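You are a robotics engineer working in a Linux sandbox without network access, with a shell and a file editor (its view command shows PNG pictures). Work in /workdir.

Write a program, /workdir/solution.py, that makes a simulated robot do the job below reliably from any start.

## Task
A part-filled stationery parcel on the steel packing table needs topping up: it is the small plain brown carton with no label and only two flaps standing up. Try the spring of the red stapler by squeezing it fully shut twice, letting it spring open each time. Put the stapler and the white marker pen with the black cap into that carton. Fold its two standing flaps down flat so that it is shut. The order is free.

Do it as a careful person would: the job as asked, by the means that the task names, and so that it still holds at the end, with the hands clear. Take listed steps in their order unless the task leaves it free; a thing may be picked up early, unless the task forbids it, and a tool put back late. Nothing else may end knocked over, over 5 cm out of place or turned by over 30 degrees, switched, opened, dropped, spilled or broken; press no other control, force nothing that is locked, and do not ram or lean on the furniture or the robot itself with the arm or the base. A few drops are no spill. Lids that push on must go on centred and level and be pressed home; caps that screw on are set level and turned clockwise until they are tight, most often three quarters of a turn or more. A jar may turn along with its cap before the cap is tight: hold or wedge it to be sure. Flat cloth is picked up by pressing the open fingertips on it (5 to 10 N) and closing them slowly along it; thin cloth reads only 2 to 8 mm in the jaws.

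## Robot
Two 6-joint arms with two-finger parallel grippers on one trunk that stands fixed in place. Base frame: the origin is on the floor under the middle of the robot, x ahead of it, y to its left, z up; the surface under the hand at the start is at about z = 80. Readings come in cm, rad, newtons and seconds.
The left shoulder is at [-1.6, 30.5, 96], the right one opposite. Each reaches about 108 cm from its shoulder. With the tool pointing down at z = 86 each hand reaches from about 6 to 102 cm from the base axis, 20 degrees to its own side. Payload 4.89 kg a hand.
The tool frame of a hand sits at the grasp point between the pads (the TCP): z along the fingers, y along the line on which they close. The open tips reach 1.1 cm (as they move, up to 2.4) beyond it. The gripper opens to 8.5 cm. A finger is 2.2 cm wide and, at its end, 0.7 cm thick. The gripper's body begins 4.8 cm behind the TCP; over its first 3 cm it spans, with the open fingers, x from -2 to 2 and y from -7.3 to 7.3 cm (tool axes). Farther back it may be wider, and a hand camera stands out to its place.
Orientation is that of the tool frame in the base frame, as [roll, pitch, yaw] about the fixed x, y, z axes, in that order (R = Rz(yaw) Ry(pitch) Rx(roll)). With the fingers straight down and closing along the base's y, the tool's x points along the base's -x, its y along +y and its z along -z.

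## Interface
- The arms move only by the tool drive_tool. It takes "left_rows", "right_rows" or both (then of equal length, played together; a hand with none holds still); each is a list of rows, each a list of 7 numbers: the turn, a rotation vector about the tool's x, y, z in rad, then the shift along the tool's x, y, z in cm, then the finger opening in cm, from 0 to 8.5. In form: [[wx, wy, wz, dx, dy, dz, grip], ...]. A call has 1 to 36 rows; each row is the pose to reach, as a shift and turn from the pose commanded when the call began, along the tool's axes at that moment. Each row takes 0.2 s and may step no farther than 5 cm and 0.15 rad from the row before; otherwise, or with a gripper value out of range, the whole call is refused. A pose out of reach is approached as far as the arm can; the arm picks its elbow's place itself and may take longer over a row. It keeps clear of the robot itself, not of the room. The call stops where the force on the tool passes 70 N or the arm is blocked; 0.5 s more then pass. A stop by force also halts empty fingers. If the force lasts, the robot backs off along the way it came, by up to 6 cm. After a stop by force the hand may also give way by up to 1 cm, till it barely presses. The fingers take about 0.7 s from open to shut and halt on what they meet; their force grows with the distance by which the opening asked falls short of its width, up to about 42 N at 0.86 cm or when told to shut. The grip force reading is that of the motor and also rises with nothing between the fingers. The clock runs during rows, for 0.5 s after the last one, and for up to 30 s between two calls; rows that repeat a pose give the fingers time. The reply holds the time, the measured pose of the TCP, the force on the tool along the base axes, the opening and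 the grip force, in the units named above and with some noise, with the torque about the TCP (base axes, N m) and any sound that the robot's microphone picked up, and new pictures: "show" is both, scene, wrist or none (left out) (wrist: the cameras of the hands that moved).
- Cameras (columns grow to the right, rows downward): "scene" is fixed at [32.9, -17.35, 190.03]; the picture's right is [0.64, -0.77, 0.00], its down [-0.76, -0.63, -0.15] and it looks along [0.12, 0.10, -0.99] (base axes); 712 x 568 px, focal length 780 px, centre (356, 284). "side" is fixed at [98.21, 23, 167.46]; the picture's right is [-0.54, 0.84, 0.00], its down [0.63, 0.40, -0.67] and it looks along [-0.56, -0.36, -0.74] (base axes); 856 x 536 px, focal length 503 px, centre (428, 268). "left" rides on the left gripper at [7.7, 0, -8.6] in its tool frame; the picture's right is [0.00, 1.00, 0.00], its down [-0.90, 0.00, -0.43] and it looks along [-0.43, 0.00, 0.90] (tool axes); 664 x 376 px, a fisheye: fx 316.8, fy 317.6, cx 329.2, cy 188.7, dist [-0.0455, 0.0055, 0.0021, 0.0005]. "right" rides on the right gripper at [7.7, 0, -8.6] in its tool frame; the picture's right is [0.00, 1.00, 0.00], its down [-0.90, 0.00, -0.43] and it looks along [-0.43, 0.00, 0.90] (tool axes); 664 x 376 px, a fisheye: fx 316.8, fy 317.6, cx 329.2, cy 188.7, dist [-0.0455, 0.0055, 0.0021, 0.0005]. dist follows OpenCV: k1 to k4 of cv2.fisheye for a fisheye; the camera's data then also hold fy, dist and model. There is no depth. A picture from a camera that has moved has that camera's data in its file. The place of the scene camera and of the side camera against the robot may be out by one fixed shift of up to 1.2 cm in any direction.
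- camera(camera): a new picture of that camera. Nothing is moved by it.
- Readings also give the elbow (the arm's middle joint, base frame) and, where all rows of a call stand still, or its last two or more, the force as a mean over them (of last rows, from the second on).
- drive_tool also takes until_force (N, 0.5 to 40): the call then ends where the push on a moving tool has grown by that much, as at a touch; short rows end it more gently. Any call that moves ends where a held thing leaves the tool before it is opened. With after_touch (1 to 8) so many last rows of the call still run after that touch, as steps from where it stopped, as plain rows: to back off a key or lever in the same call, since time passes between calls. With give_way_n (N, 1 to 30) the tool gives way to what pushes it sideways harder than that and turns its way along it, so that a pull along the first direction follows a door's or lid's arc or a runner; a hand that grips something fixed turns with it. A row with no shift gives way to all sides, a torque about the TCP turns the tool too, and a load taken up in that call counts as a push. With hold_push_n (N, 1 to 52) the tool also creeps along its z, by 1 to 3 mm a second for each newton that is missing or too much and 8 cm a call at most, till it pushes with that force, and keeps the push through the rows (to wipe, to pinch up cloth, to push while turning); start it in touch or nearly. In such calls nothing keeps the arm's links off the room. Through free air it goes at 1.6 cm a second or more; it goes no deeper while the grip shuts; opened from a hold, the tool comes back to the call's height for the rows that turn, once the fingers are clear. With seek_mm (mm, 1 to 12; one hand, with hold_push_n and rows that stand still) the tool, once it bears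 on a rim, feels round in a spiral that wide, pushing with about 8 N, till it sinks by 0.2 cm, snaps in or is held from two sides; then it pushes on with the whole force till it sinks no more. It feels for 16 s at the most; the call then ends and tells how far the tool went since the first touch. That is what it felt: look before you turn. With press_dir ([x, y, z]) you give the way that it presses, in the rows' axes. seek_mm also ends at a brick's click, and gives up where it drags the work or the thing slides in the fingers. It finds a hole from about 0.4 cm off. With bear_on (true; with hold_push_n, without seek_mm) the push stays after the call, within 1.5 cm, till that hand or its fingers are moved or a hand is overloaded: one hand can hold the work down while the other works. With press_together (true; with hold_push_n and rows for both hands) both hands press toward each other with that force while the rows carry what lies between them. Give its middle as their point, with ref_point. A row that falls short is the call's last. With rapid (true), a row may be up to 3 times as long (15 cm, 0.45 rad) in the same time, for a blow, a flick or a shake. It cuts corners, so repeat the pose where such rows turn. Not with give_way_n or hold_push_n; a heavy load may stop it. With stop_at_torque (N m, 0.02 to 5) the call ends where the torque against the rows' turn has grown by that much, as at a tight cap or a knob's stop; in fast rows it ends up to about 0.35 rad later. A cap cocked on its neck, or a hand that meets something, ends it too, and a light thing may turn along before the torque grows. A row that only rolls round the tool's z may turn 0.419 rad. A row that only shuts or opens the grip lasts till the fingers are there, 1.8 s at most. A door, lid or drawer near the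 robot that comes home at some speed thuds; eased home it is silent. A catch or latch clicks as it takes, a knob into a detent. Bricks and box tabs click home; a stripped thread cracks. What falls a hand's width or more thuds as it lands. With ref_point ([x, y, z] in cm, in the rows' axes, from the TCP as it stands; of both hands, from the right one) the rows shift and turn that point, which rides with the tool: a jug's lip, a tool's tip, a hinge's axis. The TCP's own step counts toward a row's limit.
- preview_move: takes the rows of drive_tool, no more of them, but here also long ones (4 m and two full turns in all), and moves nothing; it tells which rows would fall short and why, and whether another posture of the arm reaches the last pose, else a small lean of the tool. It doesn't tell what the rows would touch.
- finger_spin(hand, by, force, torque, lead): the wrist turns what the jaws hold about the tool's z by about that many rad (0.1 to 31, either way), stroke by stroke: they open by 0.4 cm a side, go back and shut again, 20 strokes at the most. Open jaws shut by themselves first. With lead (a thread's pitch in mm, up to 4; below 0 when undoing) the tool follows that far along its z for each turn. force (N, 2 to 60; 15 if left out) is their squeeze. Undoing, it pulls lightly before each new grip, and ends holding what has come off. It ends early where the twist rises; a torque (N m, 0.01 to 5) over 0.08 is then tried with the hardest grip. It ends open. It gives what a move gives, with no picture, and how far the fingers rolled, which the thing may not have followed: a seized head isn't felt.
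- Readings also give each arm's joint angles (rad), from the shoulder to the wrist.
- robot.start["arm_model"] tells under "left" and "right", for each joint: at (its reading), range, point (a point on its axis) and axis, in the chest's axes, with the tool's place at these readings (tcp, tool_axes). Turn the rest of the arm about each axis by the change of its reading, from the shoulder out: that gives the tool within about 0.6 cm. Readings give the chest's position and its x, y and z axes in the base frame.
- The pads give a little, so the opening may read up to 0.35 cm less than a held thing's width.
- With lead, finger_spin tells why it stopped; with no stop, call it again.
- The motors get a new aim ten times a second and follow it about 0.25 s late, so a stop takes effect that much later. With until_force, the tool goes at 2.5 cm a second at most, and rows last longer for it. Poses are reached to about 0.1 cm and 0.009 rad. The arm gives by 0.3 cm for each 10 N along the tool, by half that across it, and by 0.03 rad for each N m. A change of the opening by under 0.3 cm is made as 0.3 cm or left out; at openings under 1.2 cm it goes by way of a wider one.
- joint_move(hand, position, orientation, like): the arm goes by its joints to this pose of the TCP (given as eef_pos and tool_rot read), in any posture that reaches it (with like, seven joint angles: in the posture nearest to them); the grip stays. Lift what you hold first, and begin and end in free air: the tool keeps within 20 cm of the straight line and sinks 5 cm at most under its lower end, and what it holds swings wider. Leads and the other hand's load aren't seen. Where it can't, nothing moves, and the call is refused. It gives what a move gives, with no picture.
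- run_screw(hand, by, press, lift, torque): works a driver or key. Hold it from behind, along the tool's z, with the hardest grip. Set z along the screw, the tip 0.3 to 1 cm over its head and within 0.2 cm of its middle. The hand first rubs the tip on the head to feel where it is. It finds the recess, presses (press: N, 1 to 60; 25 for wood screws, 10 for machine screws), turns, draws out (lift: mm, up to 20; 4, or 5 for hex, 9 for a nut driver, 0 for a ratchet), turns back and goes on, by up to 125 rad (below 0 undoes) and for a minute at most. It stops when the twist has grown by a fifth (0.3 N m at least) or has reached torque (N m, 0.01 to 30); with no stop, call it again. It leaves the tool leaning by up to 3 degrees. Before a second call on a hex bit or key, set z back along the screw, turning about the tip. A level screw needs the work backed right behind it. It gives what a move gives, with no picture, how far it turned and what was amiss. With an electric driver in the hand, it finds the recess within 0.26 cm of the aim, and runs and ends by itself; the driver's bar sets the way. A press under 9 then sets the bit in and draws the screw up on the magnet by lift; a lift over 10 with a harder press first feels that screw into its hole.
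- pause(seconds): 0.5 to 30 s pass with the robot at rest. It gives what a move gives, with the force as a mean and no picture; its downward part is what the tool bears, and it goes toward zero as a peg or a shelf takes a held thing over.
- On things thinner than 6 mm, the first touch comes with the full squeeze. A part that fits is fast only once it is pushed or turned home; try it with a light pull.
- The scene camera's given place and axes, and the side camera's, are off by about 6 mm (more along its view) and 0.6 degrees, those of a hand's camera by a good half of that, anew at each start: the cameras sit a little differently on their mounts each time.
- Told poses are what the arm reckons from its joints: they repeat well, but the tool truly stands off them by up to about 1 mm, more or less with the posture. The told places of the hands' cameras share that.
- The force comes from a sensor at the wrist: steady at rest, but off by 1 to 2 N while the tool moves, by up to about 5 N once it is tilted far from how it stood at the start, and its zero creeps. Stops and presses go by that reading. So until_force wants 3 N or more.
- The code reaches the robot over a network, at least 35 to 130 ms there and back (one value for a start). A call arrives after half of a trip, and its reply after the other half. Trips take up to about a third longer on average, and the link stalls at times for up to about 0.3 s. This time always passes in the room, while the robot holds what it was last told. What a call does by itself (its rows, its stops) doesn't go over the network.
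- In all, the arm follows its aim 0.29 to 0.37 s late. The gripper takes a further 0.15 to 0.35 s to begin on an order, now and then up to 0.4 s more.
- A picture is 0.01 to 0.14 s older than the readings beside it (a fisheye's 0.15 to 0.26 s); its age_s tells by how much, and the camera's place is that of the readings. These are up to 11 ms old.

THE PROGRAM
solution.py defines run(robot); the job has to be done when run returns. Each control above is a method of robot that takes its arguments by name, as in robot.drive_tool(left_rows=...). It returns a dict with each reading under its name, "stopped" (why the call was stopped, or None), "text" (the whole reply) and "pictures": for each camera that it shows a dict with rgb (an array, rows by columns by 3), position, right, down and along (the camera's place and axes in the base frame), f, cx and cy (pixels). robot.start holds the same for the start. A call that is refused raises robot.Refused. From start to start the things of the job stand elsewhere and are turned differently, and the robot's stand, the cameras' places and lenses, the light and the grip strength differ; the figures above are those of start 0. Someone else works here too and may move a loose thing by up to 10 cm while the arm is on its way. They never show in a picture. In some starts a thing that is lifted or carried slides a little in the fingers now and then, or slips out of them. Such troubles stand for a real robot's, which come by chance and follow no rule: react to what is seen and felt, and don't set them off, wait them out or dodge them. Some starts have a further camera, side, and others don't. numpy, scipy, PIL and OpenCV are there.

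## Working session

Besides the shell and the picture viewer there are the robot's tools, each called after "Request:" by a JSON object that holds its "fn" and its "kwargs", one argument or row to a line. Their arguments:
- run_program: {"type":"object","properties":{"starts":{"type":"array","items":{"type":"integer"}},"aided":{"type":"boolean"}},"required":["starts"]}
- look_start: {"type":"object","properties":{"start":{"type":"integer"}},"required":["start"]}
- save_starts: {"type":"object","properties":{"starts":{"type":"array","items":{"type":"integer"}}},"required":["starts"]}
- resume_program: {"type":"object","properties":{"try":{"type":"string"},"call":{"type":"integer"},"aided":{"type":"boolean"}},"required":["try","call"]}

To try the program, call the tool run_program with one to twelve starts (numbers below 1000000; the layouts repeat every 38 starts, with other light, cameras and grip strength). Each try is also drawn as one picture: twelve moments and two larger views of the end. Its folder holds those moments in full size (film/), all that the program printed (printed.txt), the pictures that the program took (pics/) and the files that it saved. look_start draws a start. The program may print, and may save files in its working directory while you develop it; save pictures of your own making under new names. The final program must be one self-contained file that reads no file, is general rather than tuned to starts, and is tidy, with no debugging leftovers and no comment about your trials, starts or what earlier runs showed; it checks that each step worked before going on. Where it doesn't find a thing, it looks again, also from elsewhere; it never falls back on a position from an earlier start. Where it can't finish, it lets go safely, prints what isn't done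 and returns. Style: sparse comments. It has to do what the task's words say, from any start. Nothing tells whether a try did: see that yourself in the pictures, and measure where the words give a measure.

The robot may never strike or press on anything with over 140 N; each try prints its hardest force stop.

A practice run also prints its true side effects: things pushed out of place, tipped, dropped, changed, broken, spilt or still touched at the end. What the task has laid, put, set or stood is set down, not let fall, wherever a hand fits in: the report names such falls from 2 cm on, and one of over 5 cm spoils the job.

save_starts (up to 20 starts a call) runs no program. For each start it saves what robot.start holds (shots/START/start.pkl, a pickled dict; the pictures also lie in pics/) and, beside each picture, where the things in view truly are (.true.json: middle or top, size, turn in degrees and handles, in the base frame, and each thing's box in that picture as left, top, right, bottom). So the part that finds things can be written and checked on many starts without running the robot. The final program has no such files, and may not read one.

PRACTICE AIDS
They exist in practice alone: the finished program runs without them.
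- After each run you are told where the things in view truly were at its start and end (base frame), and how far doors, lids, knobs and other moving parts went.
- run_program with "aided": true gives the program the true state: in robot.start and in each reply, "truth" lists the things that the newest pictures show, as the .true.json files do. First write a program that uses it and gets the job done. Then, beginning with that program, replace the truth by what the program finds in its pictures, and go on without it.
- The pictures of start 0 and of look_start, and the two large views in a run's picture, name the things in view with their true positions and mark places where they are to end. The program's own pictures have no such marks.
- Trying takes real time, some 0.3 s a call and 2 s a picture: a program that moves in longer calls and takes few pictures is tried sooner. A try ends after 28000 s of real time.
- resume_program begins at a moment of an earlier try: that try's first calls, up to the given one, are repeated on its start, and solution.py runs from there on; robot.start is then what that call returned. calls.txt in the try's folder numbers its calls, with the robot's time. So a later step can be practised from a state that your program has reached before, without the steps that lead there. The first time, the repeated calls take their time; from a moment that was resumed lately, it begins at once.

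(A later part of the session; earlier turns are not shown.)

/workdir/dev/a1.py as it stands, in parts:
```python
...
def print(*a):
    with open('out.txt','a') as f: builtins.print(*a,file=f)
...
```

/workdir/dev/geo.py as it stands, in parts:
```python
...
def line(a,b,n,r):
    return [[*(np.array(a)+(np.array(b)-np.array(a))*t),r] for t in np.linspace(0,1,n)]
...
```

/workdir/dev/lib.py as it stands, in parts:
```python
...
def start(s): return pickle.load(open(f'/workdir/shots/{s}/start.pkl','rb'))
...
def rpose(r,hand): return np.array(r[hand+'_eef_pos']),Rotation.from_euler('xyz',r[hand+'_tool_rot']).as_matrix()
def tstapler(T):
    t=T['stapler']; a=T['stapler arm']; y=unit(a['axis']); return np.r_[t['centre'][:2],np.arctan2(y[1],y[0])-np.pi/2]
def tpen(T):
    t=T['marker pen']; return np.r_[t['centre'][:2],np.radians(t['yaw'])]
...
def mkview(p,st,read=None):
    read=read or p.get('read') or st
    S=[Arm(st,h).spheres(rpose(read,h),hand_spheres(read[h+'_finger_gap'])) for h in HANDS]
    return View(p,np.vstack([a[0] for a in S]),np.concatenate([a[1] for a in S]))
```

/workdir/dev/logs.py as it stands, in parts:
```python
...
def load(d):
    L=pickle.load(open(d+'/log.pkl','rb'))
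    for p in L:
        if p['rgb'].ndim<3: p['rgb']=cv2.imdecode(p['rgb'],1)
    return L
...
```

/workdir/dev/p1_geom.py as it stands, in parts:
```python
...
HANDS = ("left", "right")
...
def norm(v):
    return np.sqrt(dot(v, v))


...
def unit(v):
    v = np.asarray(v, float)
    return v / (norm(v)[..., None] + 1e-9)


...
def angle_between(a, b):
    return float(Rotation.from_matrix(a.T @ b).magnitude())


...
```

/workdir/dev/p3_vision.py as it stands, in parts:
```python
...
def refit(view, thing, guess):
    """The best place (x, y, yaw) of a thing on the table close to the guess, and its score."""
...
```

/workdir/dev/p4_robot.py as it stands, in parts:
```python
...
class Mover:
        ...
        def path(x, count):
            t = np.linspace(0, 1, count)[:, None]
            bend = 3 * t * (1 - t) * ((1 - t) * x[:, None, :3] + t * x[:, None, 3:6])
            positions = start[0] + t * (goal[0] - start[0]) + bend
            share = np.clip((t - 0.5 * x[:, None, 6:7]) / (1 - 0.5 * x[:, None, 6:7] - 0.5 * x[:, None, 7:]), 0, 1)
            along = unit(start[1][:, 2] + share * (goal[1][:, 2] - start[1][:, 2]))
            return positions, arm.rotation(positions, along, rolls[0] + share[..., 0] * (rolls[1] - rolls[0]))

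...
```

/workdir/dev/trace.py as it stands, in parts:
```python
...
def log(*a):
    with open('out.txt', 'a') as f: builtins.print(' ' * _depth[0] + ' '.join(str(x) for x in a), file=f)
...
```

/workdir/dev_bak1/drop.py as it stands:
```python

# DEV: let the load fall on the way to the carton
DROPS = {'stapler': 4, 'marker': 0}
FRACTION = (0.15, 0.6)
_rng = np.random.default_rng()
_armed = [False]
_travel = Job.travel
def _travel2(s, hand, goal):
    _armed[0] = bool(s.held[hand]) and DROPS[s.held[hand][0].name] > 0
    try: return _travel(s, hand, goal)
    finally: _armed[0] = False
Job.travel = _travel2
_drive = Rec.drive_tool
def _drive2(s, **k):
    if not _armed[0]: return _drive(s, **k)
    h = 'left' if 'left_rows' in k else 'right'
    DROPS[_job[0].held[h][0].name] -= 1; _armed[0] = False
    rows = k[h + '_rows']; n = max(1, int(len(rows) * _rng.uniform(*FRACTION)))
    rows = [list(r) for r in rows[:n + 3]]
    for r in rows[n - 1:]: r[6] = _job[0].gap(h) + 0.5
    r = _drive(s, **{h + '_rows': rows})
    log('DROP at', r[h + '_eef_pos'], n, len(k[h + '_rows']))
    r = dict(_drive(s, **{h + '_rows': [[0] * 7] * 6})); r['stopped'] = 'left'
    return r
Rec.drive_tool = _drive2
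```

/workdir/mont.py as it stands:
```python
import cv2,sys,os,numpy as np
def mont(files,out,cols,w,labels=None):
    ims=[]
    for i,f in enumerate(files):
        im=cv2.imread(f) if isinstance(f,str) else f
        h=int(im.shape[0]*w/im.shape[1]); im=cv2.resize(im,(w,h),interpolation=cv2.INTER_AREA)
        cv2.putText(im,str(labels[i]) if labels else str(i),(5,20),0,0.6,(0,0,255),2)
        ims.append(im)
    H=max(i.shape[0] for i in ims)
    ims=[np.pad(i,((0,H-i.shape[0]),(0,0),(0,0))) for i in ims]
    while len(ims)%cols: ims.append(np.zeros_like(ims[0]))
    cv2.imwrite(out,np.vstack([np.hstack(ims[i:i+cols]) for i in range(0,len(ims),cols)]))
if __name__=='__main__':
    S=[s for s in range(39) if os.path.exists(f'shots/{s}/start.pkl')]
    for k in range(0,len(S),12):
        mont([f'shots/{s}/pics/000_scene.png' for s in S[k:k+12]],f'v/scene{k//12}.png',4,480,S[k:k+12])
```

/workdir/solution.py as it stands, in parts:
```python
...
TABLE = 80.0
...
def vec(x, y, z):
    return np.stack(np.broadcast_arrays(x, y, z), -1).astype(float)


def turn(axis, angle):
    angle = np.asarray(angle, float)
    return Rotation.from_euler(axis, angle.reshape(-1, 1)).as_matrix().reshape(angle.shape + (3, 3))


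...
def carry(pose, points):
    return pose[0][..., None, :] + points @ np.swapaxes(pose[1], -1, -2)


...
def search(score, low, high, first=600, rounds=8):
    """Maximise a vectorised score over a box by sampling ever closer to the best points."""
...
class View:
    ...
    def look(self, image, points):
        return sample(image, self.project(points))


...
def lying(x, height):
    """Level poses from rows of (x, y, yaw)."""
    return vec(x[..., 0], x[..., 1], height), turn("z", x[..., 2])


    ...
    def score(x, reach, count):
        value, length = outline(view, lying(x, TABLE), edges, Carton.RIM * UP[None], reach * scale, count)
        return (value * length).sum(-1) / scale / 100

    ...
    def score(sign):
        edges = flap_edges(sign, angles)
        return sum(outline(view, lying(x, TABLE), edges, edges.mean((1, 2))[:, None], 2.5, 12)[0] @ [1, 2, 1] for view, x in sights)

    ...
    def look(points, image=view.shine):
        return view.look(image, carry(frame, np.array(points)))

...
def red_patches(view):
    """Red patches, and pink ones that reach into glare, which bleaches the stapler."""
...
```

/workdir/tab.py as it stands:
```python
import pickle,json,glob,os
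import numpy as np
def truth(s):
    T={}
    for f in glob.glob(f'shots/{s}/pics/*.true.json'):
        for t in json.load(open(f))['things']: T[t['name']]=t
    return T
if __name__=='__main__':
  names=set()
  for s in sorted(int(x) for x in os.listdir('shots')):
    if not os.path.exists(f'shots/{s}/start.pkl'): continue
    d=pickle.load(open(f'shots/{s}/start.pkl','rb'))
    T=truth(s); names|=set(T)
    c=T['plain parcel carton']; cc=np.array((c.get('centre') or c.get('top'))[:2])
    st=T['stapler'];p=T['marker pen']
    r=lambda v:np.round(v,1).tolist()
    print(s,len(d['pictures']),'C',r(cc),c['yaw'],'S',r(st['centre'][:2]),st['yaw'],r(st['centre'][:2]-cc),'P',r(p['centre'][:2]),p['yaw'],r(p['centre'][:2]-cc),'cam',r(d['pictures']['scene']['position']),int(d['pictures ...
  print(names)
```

View /workdir/runs/028_start0/film.png

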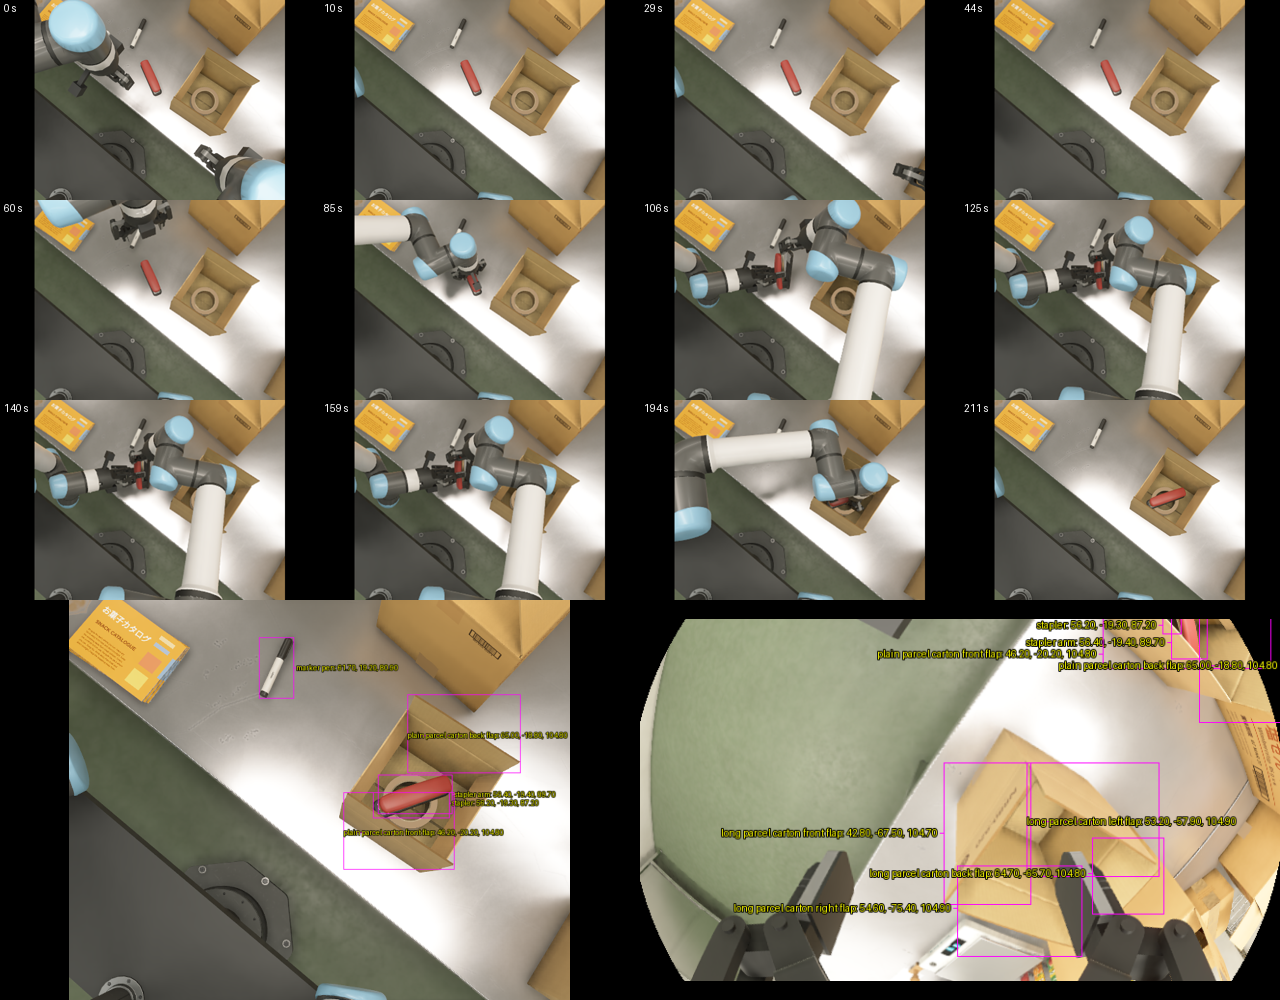

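```bash
cd /workdir; cat dev/logs.py dev/drop.py; grep -l "touch_cover.*False" runs/*/out.txt; ls runs/*/log.pkl | wc -l; cat > dev/d1.py <<'E'
import sys,glob; sys.path.insert(0,'/workdir/dev'); sys.path.insert(0,'/workdir')
from lib import *
import lib
out=[]
for f in sorted(glob.glob('runs/*/log.pkl'))[int(sys.argv[1])::2]:
    s=int(f.split('start')[1].split('/')[0]); L=pickle.load(open(f,'rb'))
    if int(f[5:8])<9: continue
    st=start(s%38 if s%38!=6 else 0); line=[]
    for p in L:
        T=p.get('truth') or {}
        if p['cam'] not in HANDS or 'stapler' not in T or 'stapler arm' not in T or T['stapler'].get('tilt',0)>3 or T['stapler']['centre'][2]>82: continue
        pos=np.array(p['read'][p['cam']+'_eef_pos']); x=tstapler(T)
        if norm(pos[:2]-x[:2])>3 or pos[2]>98 or p['read'][p['cam']+'_finger_gap']<5: continue
        q=dict(p); q['rgb']=cv2.imdecode(p['rgb'],1); v=mkview(q,st)
        a=refit(v,Stapler,x)[1]; b=refit(v,Stapler,x+[0,0,np.pi])[1]
        line.append('z%.0f %.2f/%.2f'%(pos[2]-80,a,b)); out.append((pos[2]-80,a,b))
    if line: print(f[5:-8],' '.join(line),flush=True)
E
(OMP_NUM_THREADS=1 python3 dev/d1.py 0 > /tmp/d0.txt 2>&1 & OMP_NUM_THREADS=1 python3 dev/d1.py 1 > /tmp/d1.txt 2>&1; wait); sort /tmp/d0.txt /tmp/d1.txt
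```

```text
import pickle,cv2,glob,sys
sys.path.insert(0,'/workdir')
from mont import mont
def load(d):
    L=pickle.load(open(d+'/log.pkl','rb'))
    for p in L:
        if p['rgb'].ndim<3: p['rgb']=cv2.imdecode(p['rgb'],1)
    return L
if __name__=='__main__':
    L=load(sys.argv[1]); tags=sys.argv[2:]
    L=[p for p in L if (p['tag'] in tags if tags else p['cam'] in('left','right'))]
    mont([p['rgb'][...,::-1].copy() for p in L],'v/a.png',4,480,[f"{i} {p['tag']} {p['cam']}" for i,p in enumerate(L)])

# DEV: let the load fall on the way to the carton
DROPS = {'stapler': 2, 'marker': 3}
TIP = False
FRACTION = (0.3, 0.62)
_rng = np.random.default_rng()
_armed = [False]
_travel = Job.travel
def _travel2(s, hand, goal):
    _armed[0] = bool(s.held[hand]) and DROPS[s.held[hand][0].name] > 0
    try: return _travel(s, hand, goal)
    finally: _armed[0] = False
Job.travel = _travel2
_drive = Rec.drive_tool
def _drive2(s, **k):
    if not _armed[0]: return _drive(s, **k)
    h = 'left' if 'left_rows' in k else 'right'
    DROPS[_job[0].held[h][0].name] -= 1; _armed[0] = False
    rows = k[h + '_rows']; n = max(1, int(len(rows) * _rng.uniform(*FRACTION)))
    rows = [list(r) for r in rows[:n + 3]]
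    if TIP and _job[0].held[h][0].name == 'stapler':
        p, R = _job[0].pose(h); away = (p - _job[0].carton.pose[0]) * [1, 1, 0]; away = unit(unit(away) - [0.7, 0, 0])
        sign = np.sign(R[:, 1] @ away); rows = [[sign * 0.1 * i, 0, 0, 0, 0, 0, 0] for i in [*range(1, 10), 9, 9, 9, 9, 9]]; n = 11
    for r in rows[n - 1:]: r[6] = _job[0].gap(h) + 0.5
    r = _drive(s, **{h + '_rows': rows})
    log('DROP at', r[h + '_eef_pos'], n, len(k[h + '_rows']))
    r = dict(_drive(s, **{h + '_rows': [[0] * 7] * 6})); r['stopped'] = 'left'
    return r
Rec.drive_tool = _drive2
runs/010_start7/out.txt
runs/011_start1/out.txt
runs/011_start16/out.txt
73
009_start13 z16 0.94/0.66 z16 0.93/0.65 z9 0.91/0.60
009_start26 z16 0.95/0.67 z9 0.94/0.62 z16 0.96/0.74 z16 0.95/0.70 z9 0.95/0.63
010_start1 z16 0.95/0.60 z9 0.95/0.56
010_start16 z16 0.98/0.73 z9 0.93/0.62
010_start19 z16 0.86/0.75 z9 0.85/0.65
010_start22 z16 0.79/0.65 z9 0.71/0.62
010_start36 z16 0.71/0.93 z9 0.66/0.91
010_start7 z16 0.90/0.57 z10 0.85/0.54
011_start1 z16 0.97/0.61 z9 0.95/0.56 z16 0.96/0.60 z9 0.93/0.55 z16 0.97/0.60 z9 0.94/0.56
011_start16 z16 0.95/0.64 z9 0.95/0.60 z16 0.98/0.78 z9 0.98/0.68 z16 0.98/0.75 z9 0.98/0.66 z16 0.98/0.78 z9 0.97/0.69 z16 0.99/0.64 z9 0.97/0.60
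011_start22 z16 0.86/0.61 z9 0.77/0.58 z16 0.86/0.61 z9 0.76/0.58 z16 0.79/0.70 z9 0.70/0.67 z16 0.78/0.71 z9 0.70/0.66 z16 0.80/0.68 z9 0.71/0.65
012_start1 z16 0.94/0.60 z9 0.93/0.56 z16 0.94/0.59 z9 0.92/0.56
012_start23 z16 0.96/0.64 z9 0.90/0.61
012_start37 z16 0.83/0.61 z9 0.82/0.59
012_start4 z16 0.91/0.67 z16 0.92/0.70 z9 0.90/0.64 z16 0.91/0.88 z9 0.91/0.67
013_start11 z16 0.88/0.88 z9 0.90/0.71
013_start30 z16 0.98/0.62 z9 0.98/0.55 z16 0.81/0.88 z9 0.84/0.67 z16 0.96/0.61 z9 0.85/0.54
013_start37 z16 0.95/0.63 z10 0.87/0.60 z16 0.95/0.65 z9 0.89/0.60 z16 0.96/0.69 z16 0.94/0.64 z16 0.95/0.65 z9 0.78/0.59 z16 0.95/0.64 z9 0.89/0.60
014_start1 z16 0.95/0.61 z9 0.91/0.55 z16 0.95/0.61 z9 0.94/0.56
014_start12 z16 0.93/0.66 z10 0.85/0.62
014_start14 z16 0.83/0.67 z9 0.78/0.63
014_start27 z16 0.85/0.62 z10 0.74/0.59
014_start30 z16 0.77/0.73 z10 0.97/0.55
014_start37 z16 0.94/0.63 z9 0.84/0.59
019_start1 z16 0.93/0.62 z9 0.90/0.58
019_start13 z16 0.96/0.60 z9 0.97/0.54 z16 0.94/0.58 z9 0.89/0.57
019_start27 z16 0.99/0.62 z9 0.97/0.57 z16 0.98/0.68 z10 0.96/0.63
020_start1 z16 0.96/0.60 z9 0.94/0.55 z16 0.94/0.64 z10 0.88/0.58
020_start12 z16 0.94/0.65 z10 0.85/0.61 z16 0.95/0.65 z10 0.88/0.60
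020_start27 z16 0.83/0.60 z9 0.75/0.58 z16 0.86/0.58 z9 0.89/0.55
026_start119 z16 0.96/0.62 z10 0.97/0.60
026_start210 z16 0.98/0.63 z10 0.99/0.58
026_start213 z16 0.77/0.90 z16 0.78/0.93 z9 0.78/0.75
026_start249 z16 0.74/0.87 z9 0.70/0.72
026_start278 z16 0.90/0.58 z10 0.81/0.53
028_start0 z16 0.85/0.79 z9 0.84/0.63
028_start21 z16 0.62/0.92 z9 0.59/0.92
```

```bash
cd /workdir; cat > dev/d2.py <<'E'
import sys,glob; sys.path.insert(0,'/workdir/dev'); sys.path.insert(0,'/workdir')
from lib import *
ims=[];lab=[]
for f in ['runs/010_start36','runs/028_start21','runs/026_start213','runs/026_start249','runs/013_start30','runs/011_start22']:
    s=int(f.split('start')[1]); L=pickle.load(open(f+'/log.pkl','rb')); st=start(s%38)
    for p in L:
        T=p.get('truth') or {}
        if p['cam'] not in HANDS or 'stapler' not in T or 'stapler arm' not in T or T['stapler'].get('tilt',0)>3 or T['stapler']['centre'][2]>82: continue
        pos=np.array(p['read'][p['cam']+'_eef_pos']); x=tstapler(T)
        if norm(pos[:2]-x[:2])>3 or pos[2]>98 or p['read'][p['cam']+'_finger_gap']<5: continue
        a=T['stapler arm']; d=np.array(a['handles'][0])-a['pivot']
        q=dict(p); q['rgb']=cv2.imdecode(p['rgb'],1); v=mkview(q,st)
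        r=[refit(v,Stapler,x+[0,0,w]) for w in (0,np.pi)]
        print(f,p['tag'],'yaw',np.degrees(x[2]).round(),'handle',np.degrees(np.arctan2(d[1],d[0])).round(),[(a[0]-x,round(a[1],2)) for a in r], 'camx',(rpose(p['read'],p['cam'])[1][:2,0]@d[:2]).round())
        if len(ims)<16 and (r[1][1]>r[0][1]-0.08): ims.append(q['rgb'][...,::-1].copy()); lab.append(f[5:]+' '+p['tag'])
mont(ims[:12],'v/a.png',4,400,lab)
E
python3 dev/d2.py
```

```text
runs/010_start36 14 yaw -268.0 handle 93.0 [(array([-0.11,  0.36,  0.02]), 0.71), (array([-0.04,  0.25,  3.14]), 0.93)] camx -9.0
runs/010_start36 15 yaw -268.0 handle 93.0 [(array([ 0.09,  0.36, -0.01]), 0.66), (array([-0.06,  0.31,  3.15]), 0.91)] camx -9.0
runs/028_start21 8 yaw -56.0 handle -56.0 [(array([ 0.58, -0.02, -0.04]), 0.62), (array([0.27, 0.05, 3.14]), 0.92)] camx 10.0
runs/028_start21 9 yaw -56.0 handle -56.0 [(array([ 0.25, -0.28,  0.04]), 0.59), (array([ 0.35, -0.06,  3.15]), 0.92)] camx 10.0
runs/026_start213 14 yaw -39.0 handle -40.0 [(array([0.28, 0.  , 0.01]), 0.77), (array([0.23, 0.05, 3.15]), 0.9)] camx 9.0
runs/026_start213 16 yaw -16.0 handle -16.0 [(array([0.34, 0.14, 0.01]), 0.78), (array([0.34, 0.12, 3.15]), 0.93)] camx 10.0
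runs/026_start213 17 yaw -16.0 handle -16.0 [(array([0.38, 0.15, 0.  ]), 0.78), (array([0.41, 0.13, 3.15]), 0.75)] camx 10.0
runs/026_start249 16 yaw -56.0 handle -56.0 [(array([ 0.13, -0.57,  0.02]), 0.74), (array([ 0.11, -0.41,  3.15]), 0.87)] camx 10.0
runs/026_start249 17 yaw -56.0 handle -56.0 [(array([ 0.11, -0.58,  0.03]), 0.7), (array([ 0.13, -0.46,  3.15]), 0.72)] camx 10.0
runs/013_start30 34 yaw -46.0 handle -46.0 [(array([-0.41, -0.07, -0.  ]), 0.98), (array([-0.64,  0.11,  3.12]), 0.62)] camx -10.0
runs/013_start30 35 yaw -46.0 handle -46.0 [(array([-0.36, -0.08, -0.  ]), 0.98), (array([-0.55,  0.31,  3.15]), 0.55)] camx -10.0
runs/013_start30 40 yaw -50.0 handle -51.0 [(array([0. , 0.2, 0. ]), 0.81), (array([-0.01,  0.21,  3.14]), 0.88)] camx 10.0
runs/013_start30 41 yaw -50.0 handle -51.0 [(array([-0.01,  0.19,  0.  ]), 0.84), (array([-0.2 ,  0.19,  3.17]), 0.67)] camx 10.0
runs/013_start30 46 yaw -56.0 handle -56.0 [(array([ 0.04, -0.17, -0.  ]), 0.96), (array([-0.02,  0.08,  3.16]), 0.61)] camx -10.0
runs/013_start30 47 yaw -56.0 handle -56.0 [(array([ 0.03, -0.15, -0.  ]), 0.85), (array([0.15, 0.15, 3.18]), 0.54)] camx -10.0
runs/011_start22 14 yaw -101.0 handle -100.0 [(array([0.15, 0.1 , 0.01]), 0.86), (array([0.1 , 0.7 , 3.19]), 0.61)] camx 10.0
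runs/011_start22 15 yaw -101.0 handle -100.0 [(array([ 0.25,  0.14, -0.01]), 0.77), (array([0.06, 0.78, 3.19]), 0.58)] camx 10.0
runs/011_start22 20 yaw -112.0 handle -111.0 [(array([0.2 , 0.11, 0.01]), 0.86), (array([0.26, 0.71, 3.19]), 0.61)] camx 10.0
runs/011_start22 21 yaw -112.0 handle -111.0 [(array([0.11, 0.19, 0.03]), 0.76), (array([0.22, 0.75, 3.19]), 0.58)] camx 10.0
runs/011_start22 26 yaw -128.0 handle -128.0 [(array([-0.15,  0.03,  0.  ]), 0.79), (array([0.02, 0.27, 3.14]), 0.7)] camx -10.0
runs/011_start22 27 yaw -128.0 handle -128.0 [(array([-0.28,  0.04, -0.01]), 0.7), (array([0.01, 0.24, 3.14]), 0.67)] camx -10.0
runs/011_start22 32 yaw -126.0 handle -126.0 [(array([-0.17,  0.07, -0.  ]), 0.78), (array([0.01, 0.32, 3.13]), 0.71)] camx -10.0
runs/011_start22 33 yaw -126.0 handle -126.0 [(array([-0.31,  0.05, -0.02]), 0.7), (array([0.  , 0.26, 3.14]), 0.66)] camx -10.0
runs/011_start22 38 yaw -81.0 handle -81.0 [(array([-0.12,  0.02,  0.  ]), 0.8), (array([-0.13,  0.33,  3.15]), 0.68)] camx -10.0
runs/011_start22 39 yaw -81.0 handle -81.0 [(array([-0.19, -0.07, -0.01]), 0.71), (array([-0.12,  0.29,  3.15]), 0.65)] camx -10.0
```

View /workdir/v/a.png

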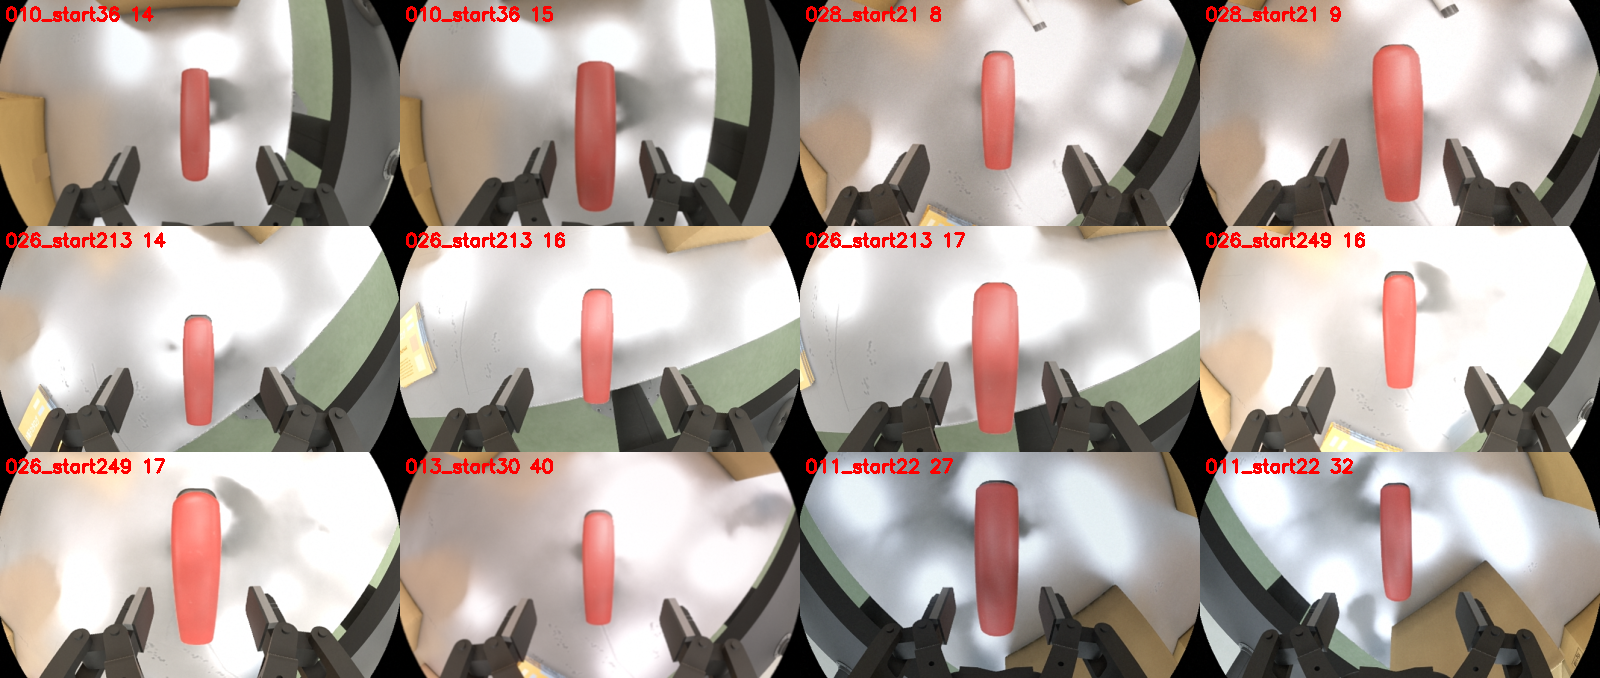

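```bash
cd /workdir; sed -n 262,320p solution.py; cat > dev/d3.py <<'E'
import sys,glob; sys.path.insert(0,'/workdir/dev'); sys.path.insert(0,'/workdir')
from lib import *
S=[]
for f in sorted(glob.glob('runs/*/log.pkl')):
    s=int(f.split('start')[1].split('/')[0])
    if int(f[5:8])<7: continue
    L=pickle.load(open(f,'rb'))
    for p in L:
        T=p.get('truth') or {}
        if p['cam'] not in HANDS or 'stapler' not in T or 'stapler arm' not in T or T['stapler'].get('tilt',0)>3 or T['stapler']['centre'][2]>82 or 'read' not in p: continue
        pos=np.array(p['read'][p['cam']+'_eef_pos']); x=tstapler(T)
        if norm(pos[:2]-x[:2])>6 or pos[2]>100 or p['read'][p['cam']+'_finger_gap']<5: continue
        S.append((f[5:-8]+' '+p['tag'],s,p,x))
pickle.dump(S,open('/tmp/close.pkl','wb')); print(len(S))
E
python3 dev/d3.py; cat > dev/d4.py <<'E'
import sys,glob; sys.path.insert(0,'/workdir/dev'); sys.path.insert(0,'/workdir')
from lib import *
st=start(0); out=[]
for name,s,p,x in pickle.load(open('/tmp/close.pkl','rb'))[int(sys.argv[1])::2]:
    q=dict(p); q['rgb']=cv2.imdecode(p['rgb'],1); v=mkview(q,st); P=red_patches(v); res=[]
    for way in (0,np.pi):
        g=np.r_[x+[0,0,way],0]; span=np.array([1.5,1.5,.15,.8])
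        r,val=search(lambda x:np.max([pt.score(Stapler,(vec(x[:,0],x[:,1],TABLE+x[:,3]),turn('z',x[:,2]))) for pt in P],0),g-span,g+span,2000)
        res+= [val,r[3]]
    # rim: along the axis at the camera's end
    pose=lying(x,TABLE); side=np.sign((v.position-pose[0])@pose[1][:,0]); cam=(v.position-pose[0])@pose[1]
    t=np.arange(4,11,0.05); pts=carry(pose,vec(side*t[:,None],np.linspace(-.7,.7,5),0.8).reshape(-1,3))
    red=v.look(v.red,pts).reshape(len(t),-1).mean(1); li=v.look(v.light,pts).reshape(len(t),-1).mean(1)
    e=np.flatnonzero(red>0.5*np.nanmax(red))[-1]
    dip=np.nanmax(li[e:e+30])-np.nanmin(li[e:e+12]); dip2=np.nanmedian(li[max(e-20,0):e])-np.nanmin(li[e:e+12])
    out.append((name,side,cam[0],cam[2],*res,dip,dip2))
pickle.dump(out,open(f'/tmp/d4_{sys.argv[1]}.pkl','wb'))
E
(OMP_NUM_THREADS=1 python3 dev/d4.py 0 & OMP_NUM_THREADS=1 python3 dev/d4.py 1; wait); python3 - <<'E'
import pickle,numpy as np
O=pickle.load(open('/tmp/d4_0.pkl','rb'))+pickle.load(open('/tmp/d4_1.pkl','rb'))
A=np.array([o[1:] for o in O]); np.set_printoptions(precision=2,suppress=True,linewidth=160)
for side in (1,-1):
  for lo,hi in ((0,21),(21,40)):
    m=(A[:,0]==side)&(A[:,2]>lo)&(A[:,2]<hi)
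    if m.any(): print(side,lo,m.sum(),'margin',np.percentile(A[m,3]-A[m,5],(0,5,20,50)),'z true',np.percentile(A[m,4],(0,50,100)),'dip',np.percentile(A[m,7],(0,5,50,95,100)),'dip2',np.percentile(A[m,8],(0,5,50,95,100)))
for i in np.argsort(A[:,3]-A[:,5])[:8]: print(O[i][0],A[i])
E
```

```text
class View:
    """A picture with its camera. Colours are kept as logarithms, and as NaN where the robot's spheres hide them."""

    def __init__(self, picture, centres, radii):
        self.position = np.array(picture["position"], float)
        self.axes = np.array([picture[key] for key in ("right", "down", "along")], float)
        self.focal = np.array([picture["f"], picture.get("fy", picture["f"])])
        self.centre = np.array([picture["cx"], picture["cy"]])
        self.fisheye = picture.get("dist")
        red, green, blue = np.log(cv2.GaussianBlur(picture["rgb"].astype(np.float32), (0, 0), 0.8) + 12).transpose(2, 0, 1)
        self.light, self.red = (red + green + blue) / 3, red + blue - 2 * green
        self.brown, self.glare = red - blue - np.percentile(red - blue, 15), red > np.log(254)
        hidden = np.zeros(red.shape, np.uint8)
        hidden[[0, -1]] = hidden[:, [0, -1]] = 1
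        if self.fisheye is not None:
            hidden[norm((np.dstack(np.indices(red.shape)[::-1]) - self.centre) / self.focal) > 0.98] = 1
        for pixel, distance, radius in zip(self.project(centres), norm(centres - self.position), radii):
            if distance > radius + 2 and norm(pixel) < 2000:
                size = self.focal[0] * (1.1 * radius / distance + 0.02)
                cv2.circle(hidden, (int(pixel[0]), int(pixel[1])), int(size), 1, -1)
        self.hidden = hidden > 0
        self.light[self.hidden] = self.brown[self.hidden] = np.nan
        # What is clipped to white is brighter than it reads.
        self.shine = self.light + 5 * np.maximum(self.light - 5.5, 0)

    def project(self, points):
        local = (points - self.position) @ self.axes.T
        flat, depth = local[..., :2], local[..., 2]
        if self.fisheye is None:
            return self.centre + self.focal * flat / np.maximum(depth, 0.1)[..., None]
        radius = norm(flat) + 1e-9
        angle = np.arctan2(radius, depth)
        bent = angle * np.polyval([*self.fisheye[::-1], 1], np.minimum(angle, 1.5) ** 2)
        return self.centre + self.focal * flat * (np.where(angle < 1.02, bent, 9) / radius)[..., None]

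    def rays(self, pixels):
        flat = (pixels - self.centre) / self.focal
        if self.fisheye is not None:
            angles = np.linspace(0, 1.5, 100)
            angle = np.interp(norm(flat), angles * np.polyval([*self.fisheye[::-1], 1], angles ** 2), angles)
            flat = unit(flat) * np.tan(angle)[..., None]
        return unit(vec(flat[..., 0], flat[..., 1], 1) @ self.axes)

    def look(self, image, points):
        return sample(image, self.project(points))


def sample(image, pixels):
    """The image's values at these pixels; NaN outside it."""
    flat = pixels.reshape(-1, 2).astype(np.float32)
    grid = np.resize(flat, (len(flat) // 1000 + 1, 1000, 2))
    values = cv2.remap(image, grid, None, cv2.INTER_LINEAR, borderValue=float("nan"))
    return values.ravel()[:len(flat)].reshape(pixels.shape[:-1])


def squash(contrast, half):
    return np.nan_to_num(contrast / (np.abs(contrast) + half))


213
1 0 31 margin [-0.04  0.05  0.06  0.28] z true [-0.63 -0.14  0.8 ] dip [nan nan nan nan nan] dip2 [nan nan nan nan nan]
1 21 41 margin [-0.09  0.02  0.03  0.19] z true [-0.57 -0.01  0.8 ] dip [nan nan nan nan nan] dip2 [nan nan nan nan nan]
-1 0 65 margin [-0.06 -0.05  0.    0.08] z true [-0.8  -0.27  0.36] dip [nan nan nan nan nan] dip2 [nan nan nan nan nan]
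-1 21 76 margin [-0.05  0.03  0.05  0.07] z true [-0.8  -0.06  0.74] dip [nan nan nan nan nan] dip2 [nan nan nan nan nan]
028_start21 8 [ 1.    5.59 25.77  0.84  0.8   0.93  0.13  0.61  0.23]
012_start37 44 [-1.   -3.16 20.99  0.79 -0.8   0.85 -0.53   nan   nan]
019_start1 27 [-1.   -3.02 20.96  0.77 -0.8   0.82 -0.29   nan   nan]
014_start1 20 [-1.   -2.98 20.91  0.77 -0.8   0.82 -0.32   nan   nan]
011_start1 18 [-1.   -2.91 20.99  0.77 -0.8   0.82 -0.27   nan   nan]
013_start37 35 [-1.   -3.27 20.94  0.8  -0.8   0.85 -0.47   nan   nan]
014_start37 13 [-1.   -3.35 20.95  0.8  -0.8   0.85 -0.42   nan   nan]
012_start1 32 [-1.   -3.11 21.02  0.79 -0.71  0.83 -0.09   nan   nan]/workdir/dev/d4.py:15: RuntimeWarning: All-NaN slice encountered
  dip=np.nanmax(li[e:e+30])-np.nanmin(li[e:e+12]); dip2=np.nanmedian(li[max(e-20,0):e])-np.nanmin(li[e:e+12])
/workdir/dev/d4.py:15: RuntimeWarning: All-NaN slice encountered
  dip=np.nanmax(li[e:e+30])-np.nanmin(li[e:e+12]); dip2=np.nanmedian(li[max(e-20,0):e])-np.nanmin(li[e:e+12])
```

```bash
cd /workdir; cat > dev/d5.py <<'E'
import sys,glob; sys.path.insert(0,'/workdir/dev'); sys.path.insert(0,'/workdir')
from lib import *
st=start(0); out=[]
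for f in sorted(glob.glob('runs/*/log.pkl'))[int(sys.argv[1])::2]:
    if int(f[5:8])<7: continue
    L=pickle.load(open(f,'rb'))
    for p,q in zip(L,L[1:]):
        T=q.get('truth') or {}; T0=p.get('truth') or {}
        if p['cam'] not in HANDS or q['cam']!=p['cam'] or 'stapler' not in T0 or 'stapler arm' not in T0 or T['stapler']['tilt']>3 or T['stapler']['centre'][2]>82 or T0['stapler']['centre']!=T['stapler']['centre']: continue
        a,b=(rpose(k['read'],k['cam']) for k in (p,q)); x=tstapler(T)
        if min(a[0][2],b[0][2])<121 or norm(a[0]-b[0])>6.5 or norm(a[0]-b[0])<5.5 or angle_between(a[1],b[1])<3: continue
        if norm(a[0][:2]-x[:2])>norm(a[0][:2]-tpen(T)[:2])+6: continue
        V=[]
        for k in (p,q):
            k=dict(k); k['rgb']=cv2.imdecode(k['rgb'],1); V.append(mkview(k,st))
        res=[]
        for way in (0,np.pi):
            rows,vals=zip(*(refit(v,Stapler,x+[0,0,way]) for v in V)); res+=[np.mean(vals),abs(rows[0][2]-rows[1][2])]
        base=unit((V[0].position-V[1].position)[:2])@[np.cos(x[2]),np.sin(x[2])]
        out.append((f[5:-8]+' '+p['tag'],abs(base),*res))
pickle.dump(out,open(f'/tmp/d5_{sys.argv[1]}.pkl','wb'))
E
(OMP_NUM_THREADS=1 python3 dev/d5.py 0 & OMP_NUM_THREADS=1 python3 dev/d5.py 1; wait); python3 - <<'E'
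import pickle,numpy as np
O=pickle.load(open('/tmp/d5_0.pkl','rb'))+pickle.load(open('/tmp/d5_1.pkl','rb'))
A=np.array([o[1:] for o in O]); np.set_printoptions(precision=3,suppress=True,linewidth=160); print(len(A))
for k in (0,1,2,3,5):
    m=A[:,1]-A[:,3]-k*(A[:,2]-A[:,4]); print(k,np.percentile(m,(0,3,10,50)))
print('swing true',np.percentile(A[:,2],(50,90,100)))
for i in np.argsort(A[:,1]-A[:,3]-3*(A[:,2]-A[:,4]))[:8]: print(O[i][0],A[i])
E
```

```text
48
0 [0.014 0.033 0.051 0.099]
1 [0.083 0.094 0.109 0.174]
2 [0.096 0.105 0.138 0.247]
3 [0.098 0.112 0.158 0.331]
5 [0.08  0.134 0.191 0.455]
swing true [0.009 0.037 0.046]
026_start278 10 [0.996 0.909 0.019 0.784 0.011]
019_start1 48 [0.733 0.867 0.042 0.799 0.055]
019_start1 44 [0.737 0.858 0.046 0.772 0.056]
019_start1 68 [0.733 0.866 0.039 0.79  0.056]
019_start1 52 [0.734 0.875 0.037 0.793 0.059]
014_start12 6 [0.997 0.943 0.003 0.814 0.014]
014_start14 6 [0.866 0.822 0.002 0.74  0.033]
019_start1 56 [0.731 0.873 0.037 0.797 0.071]
```

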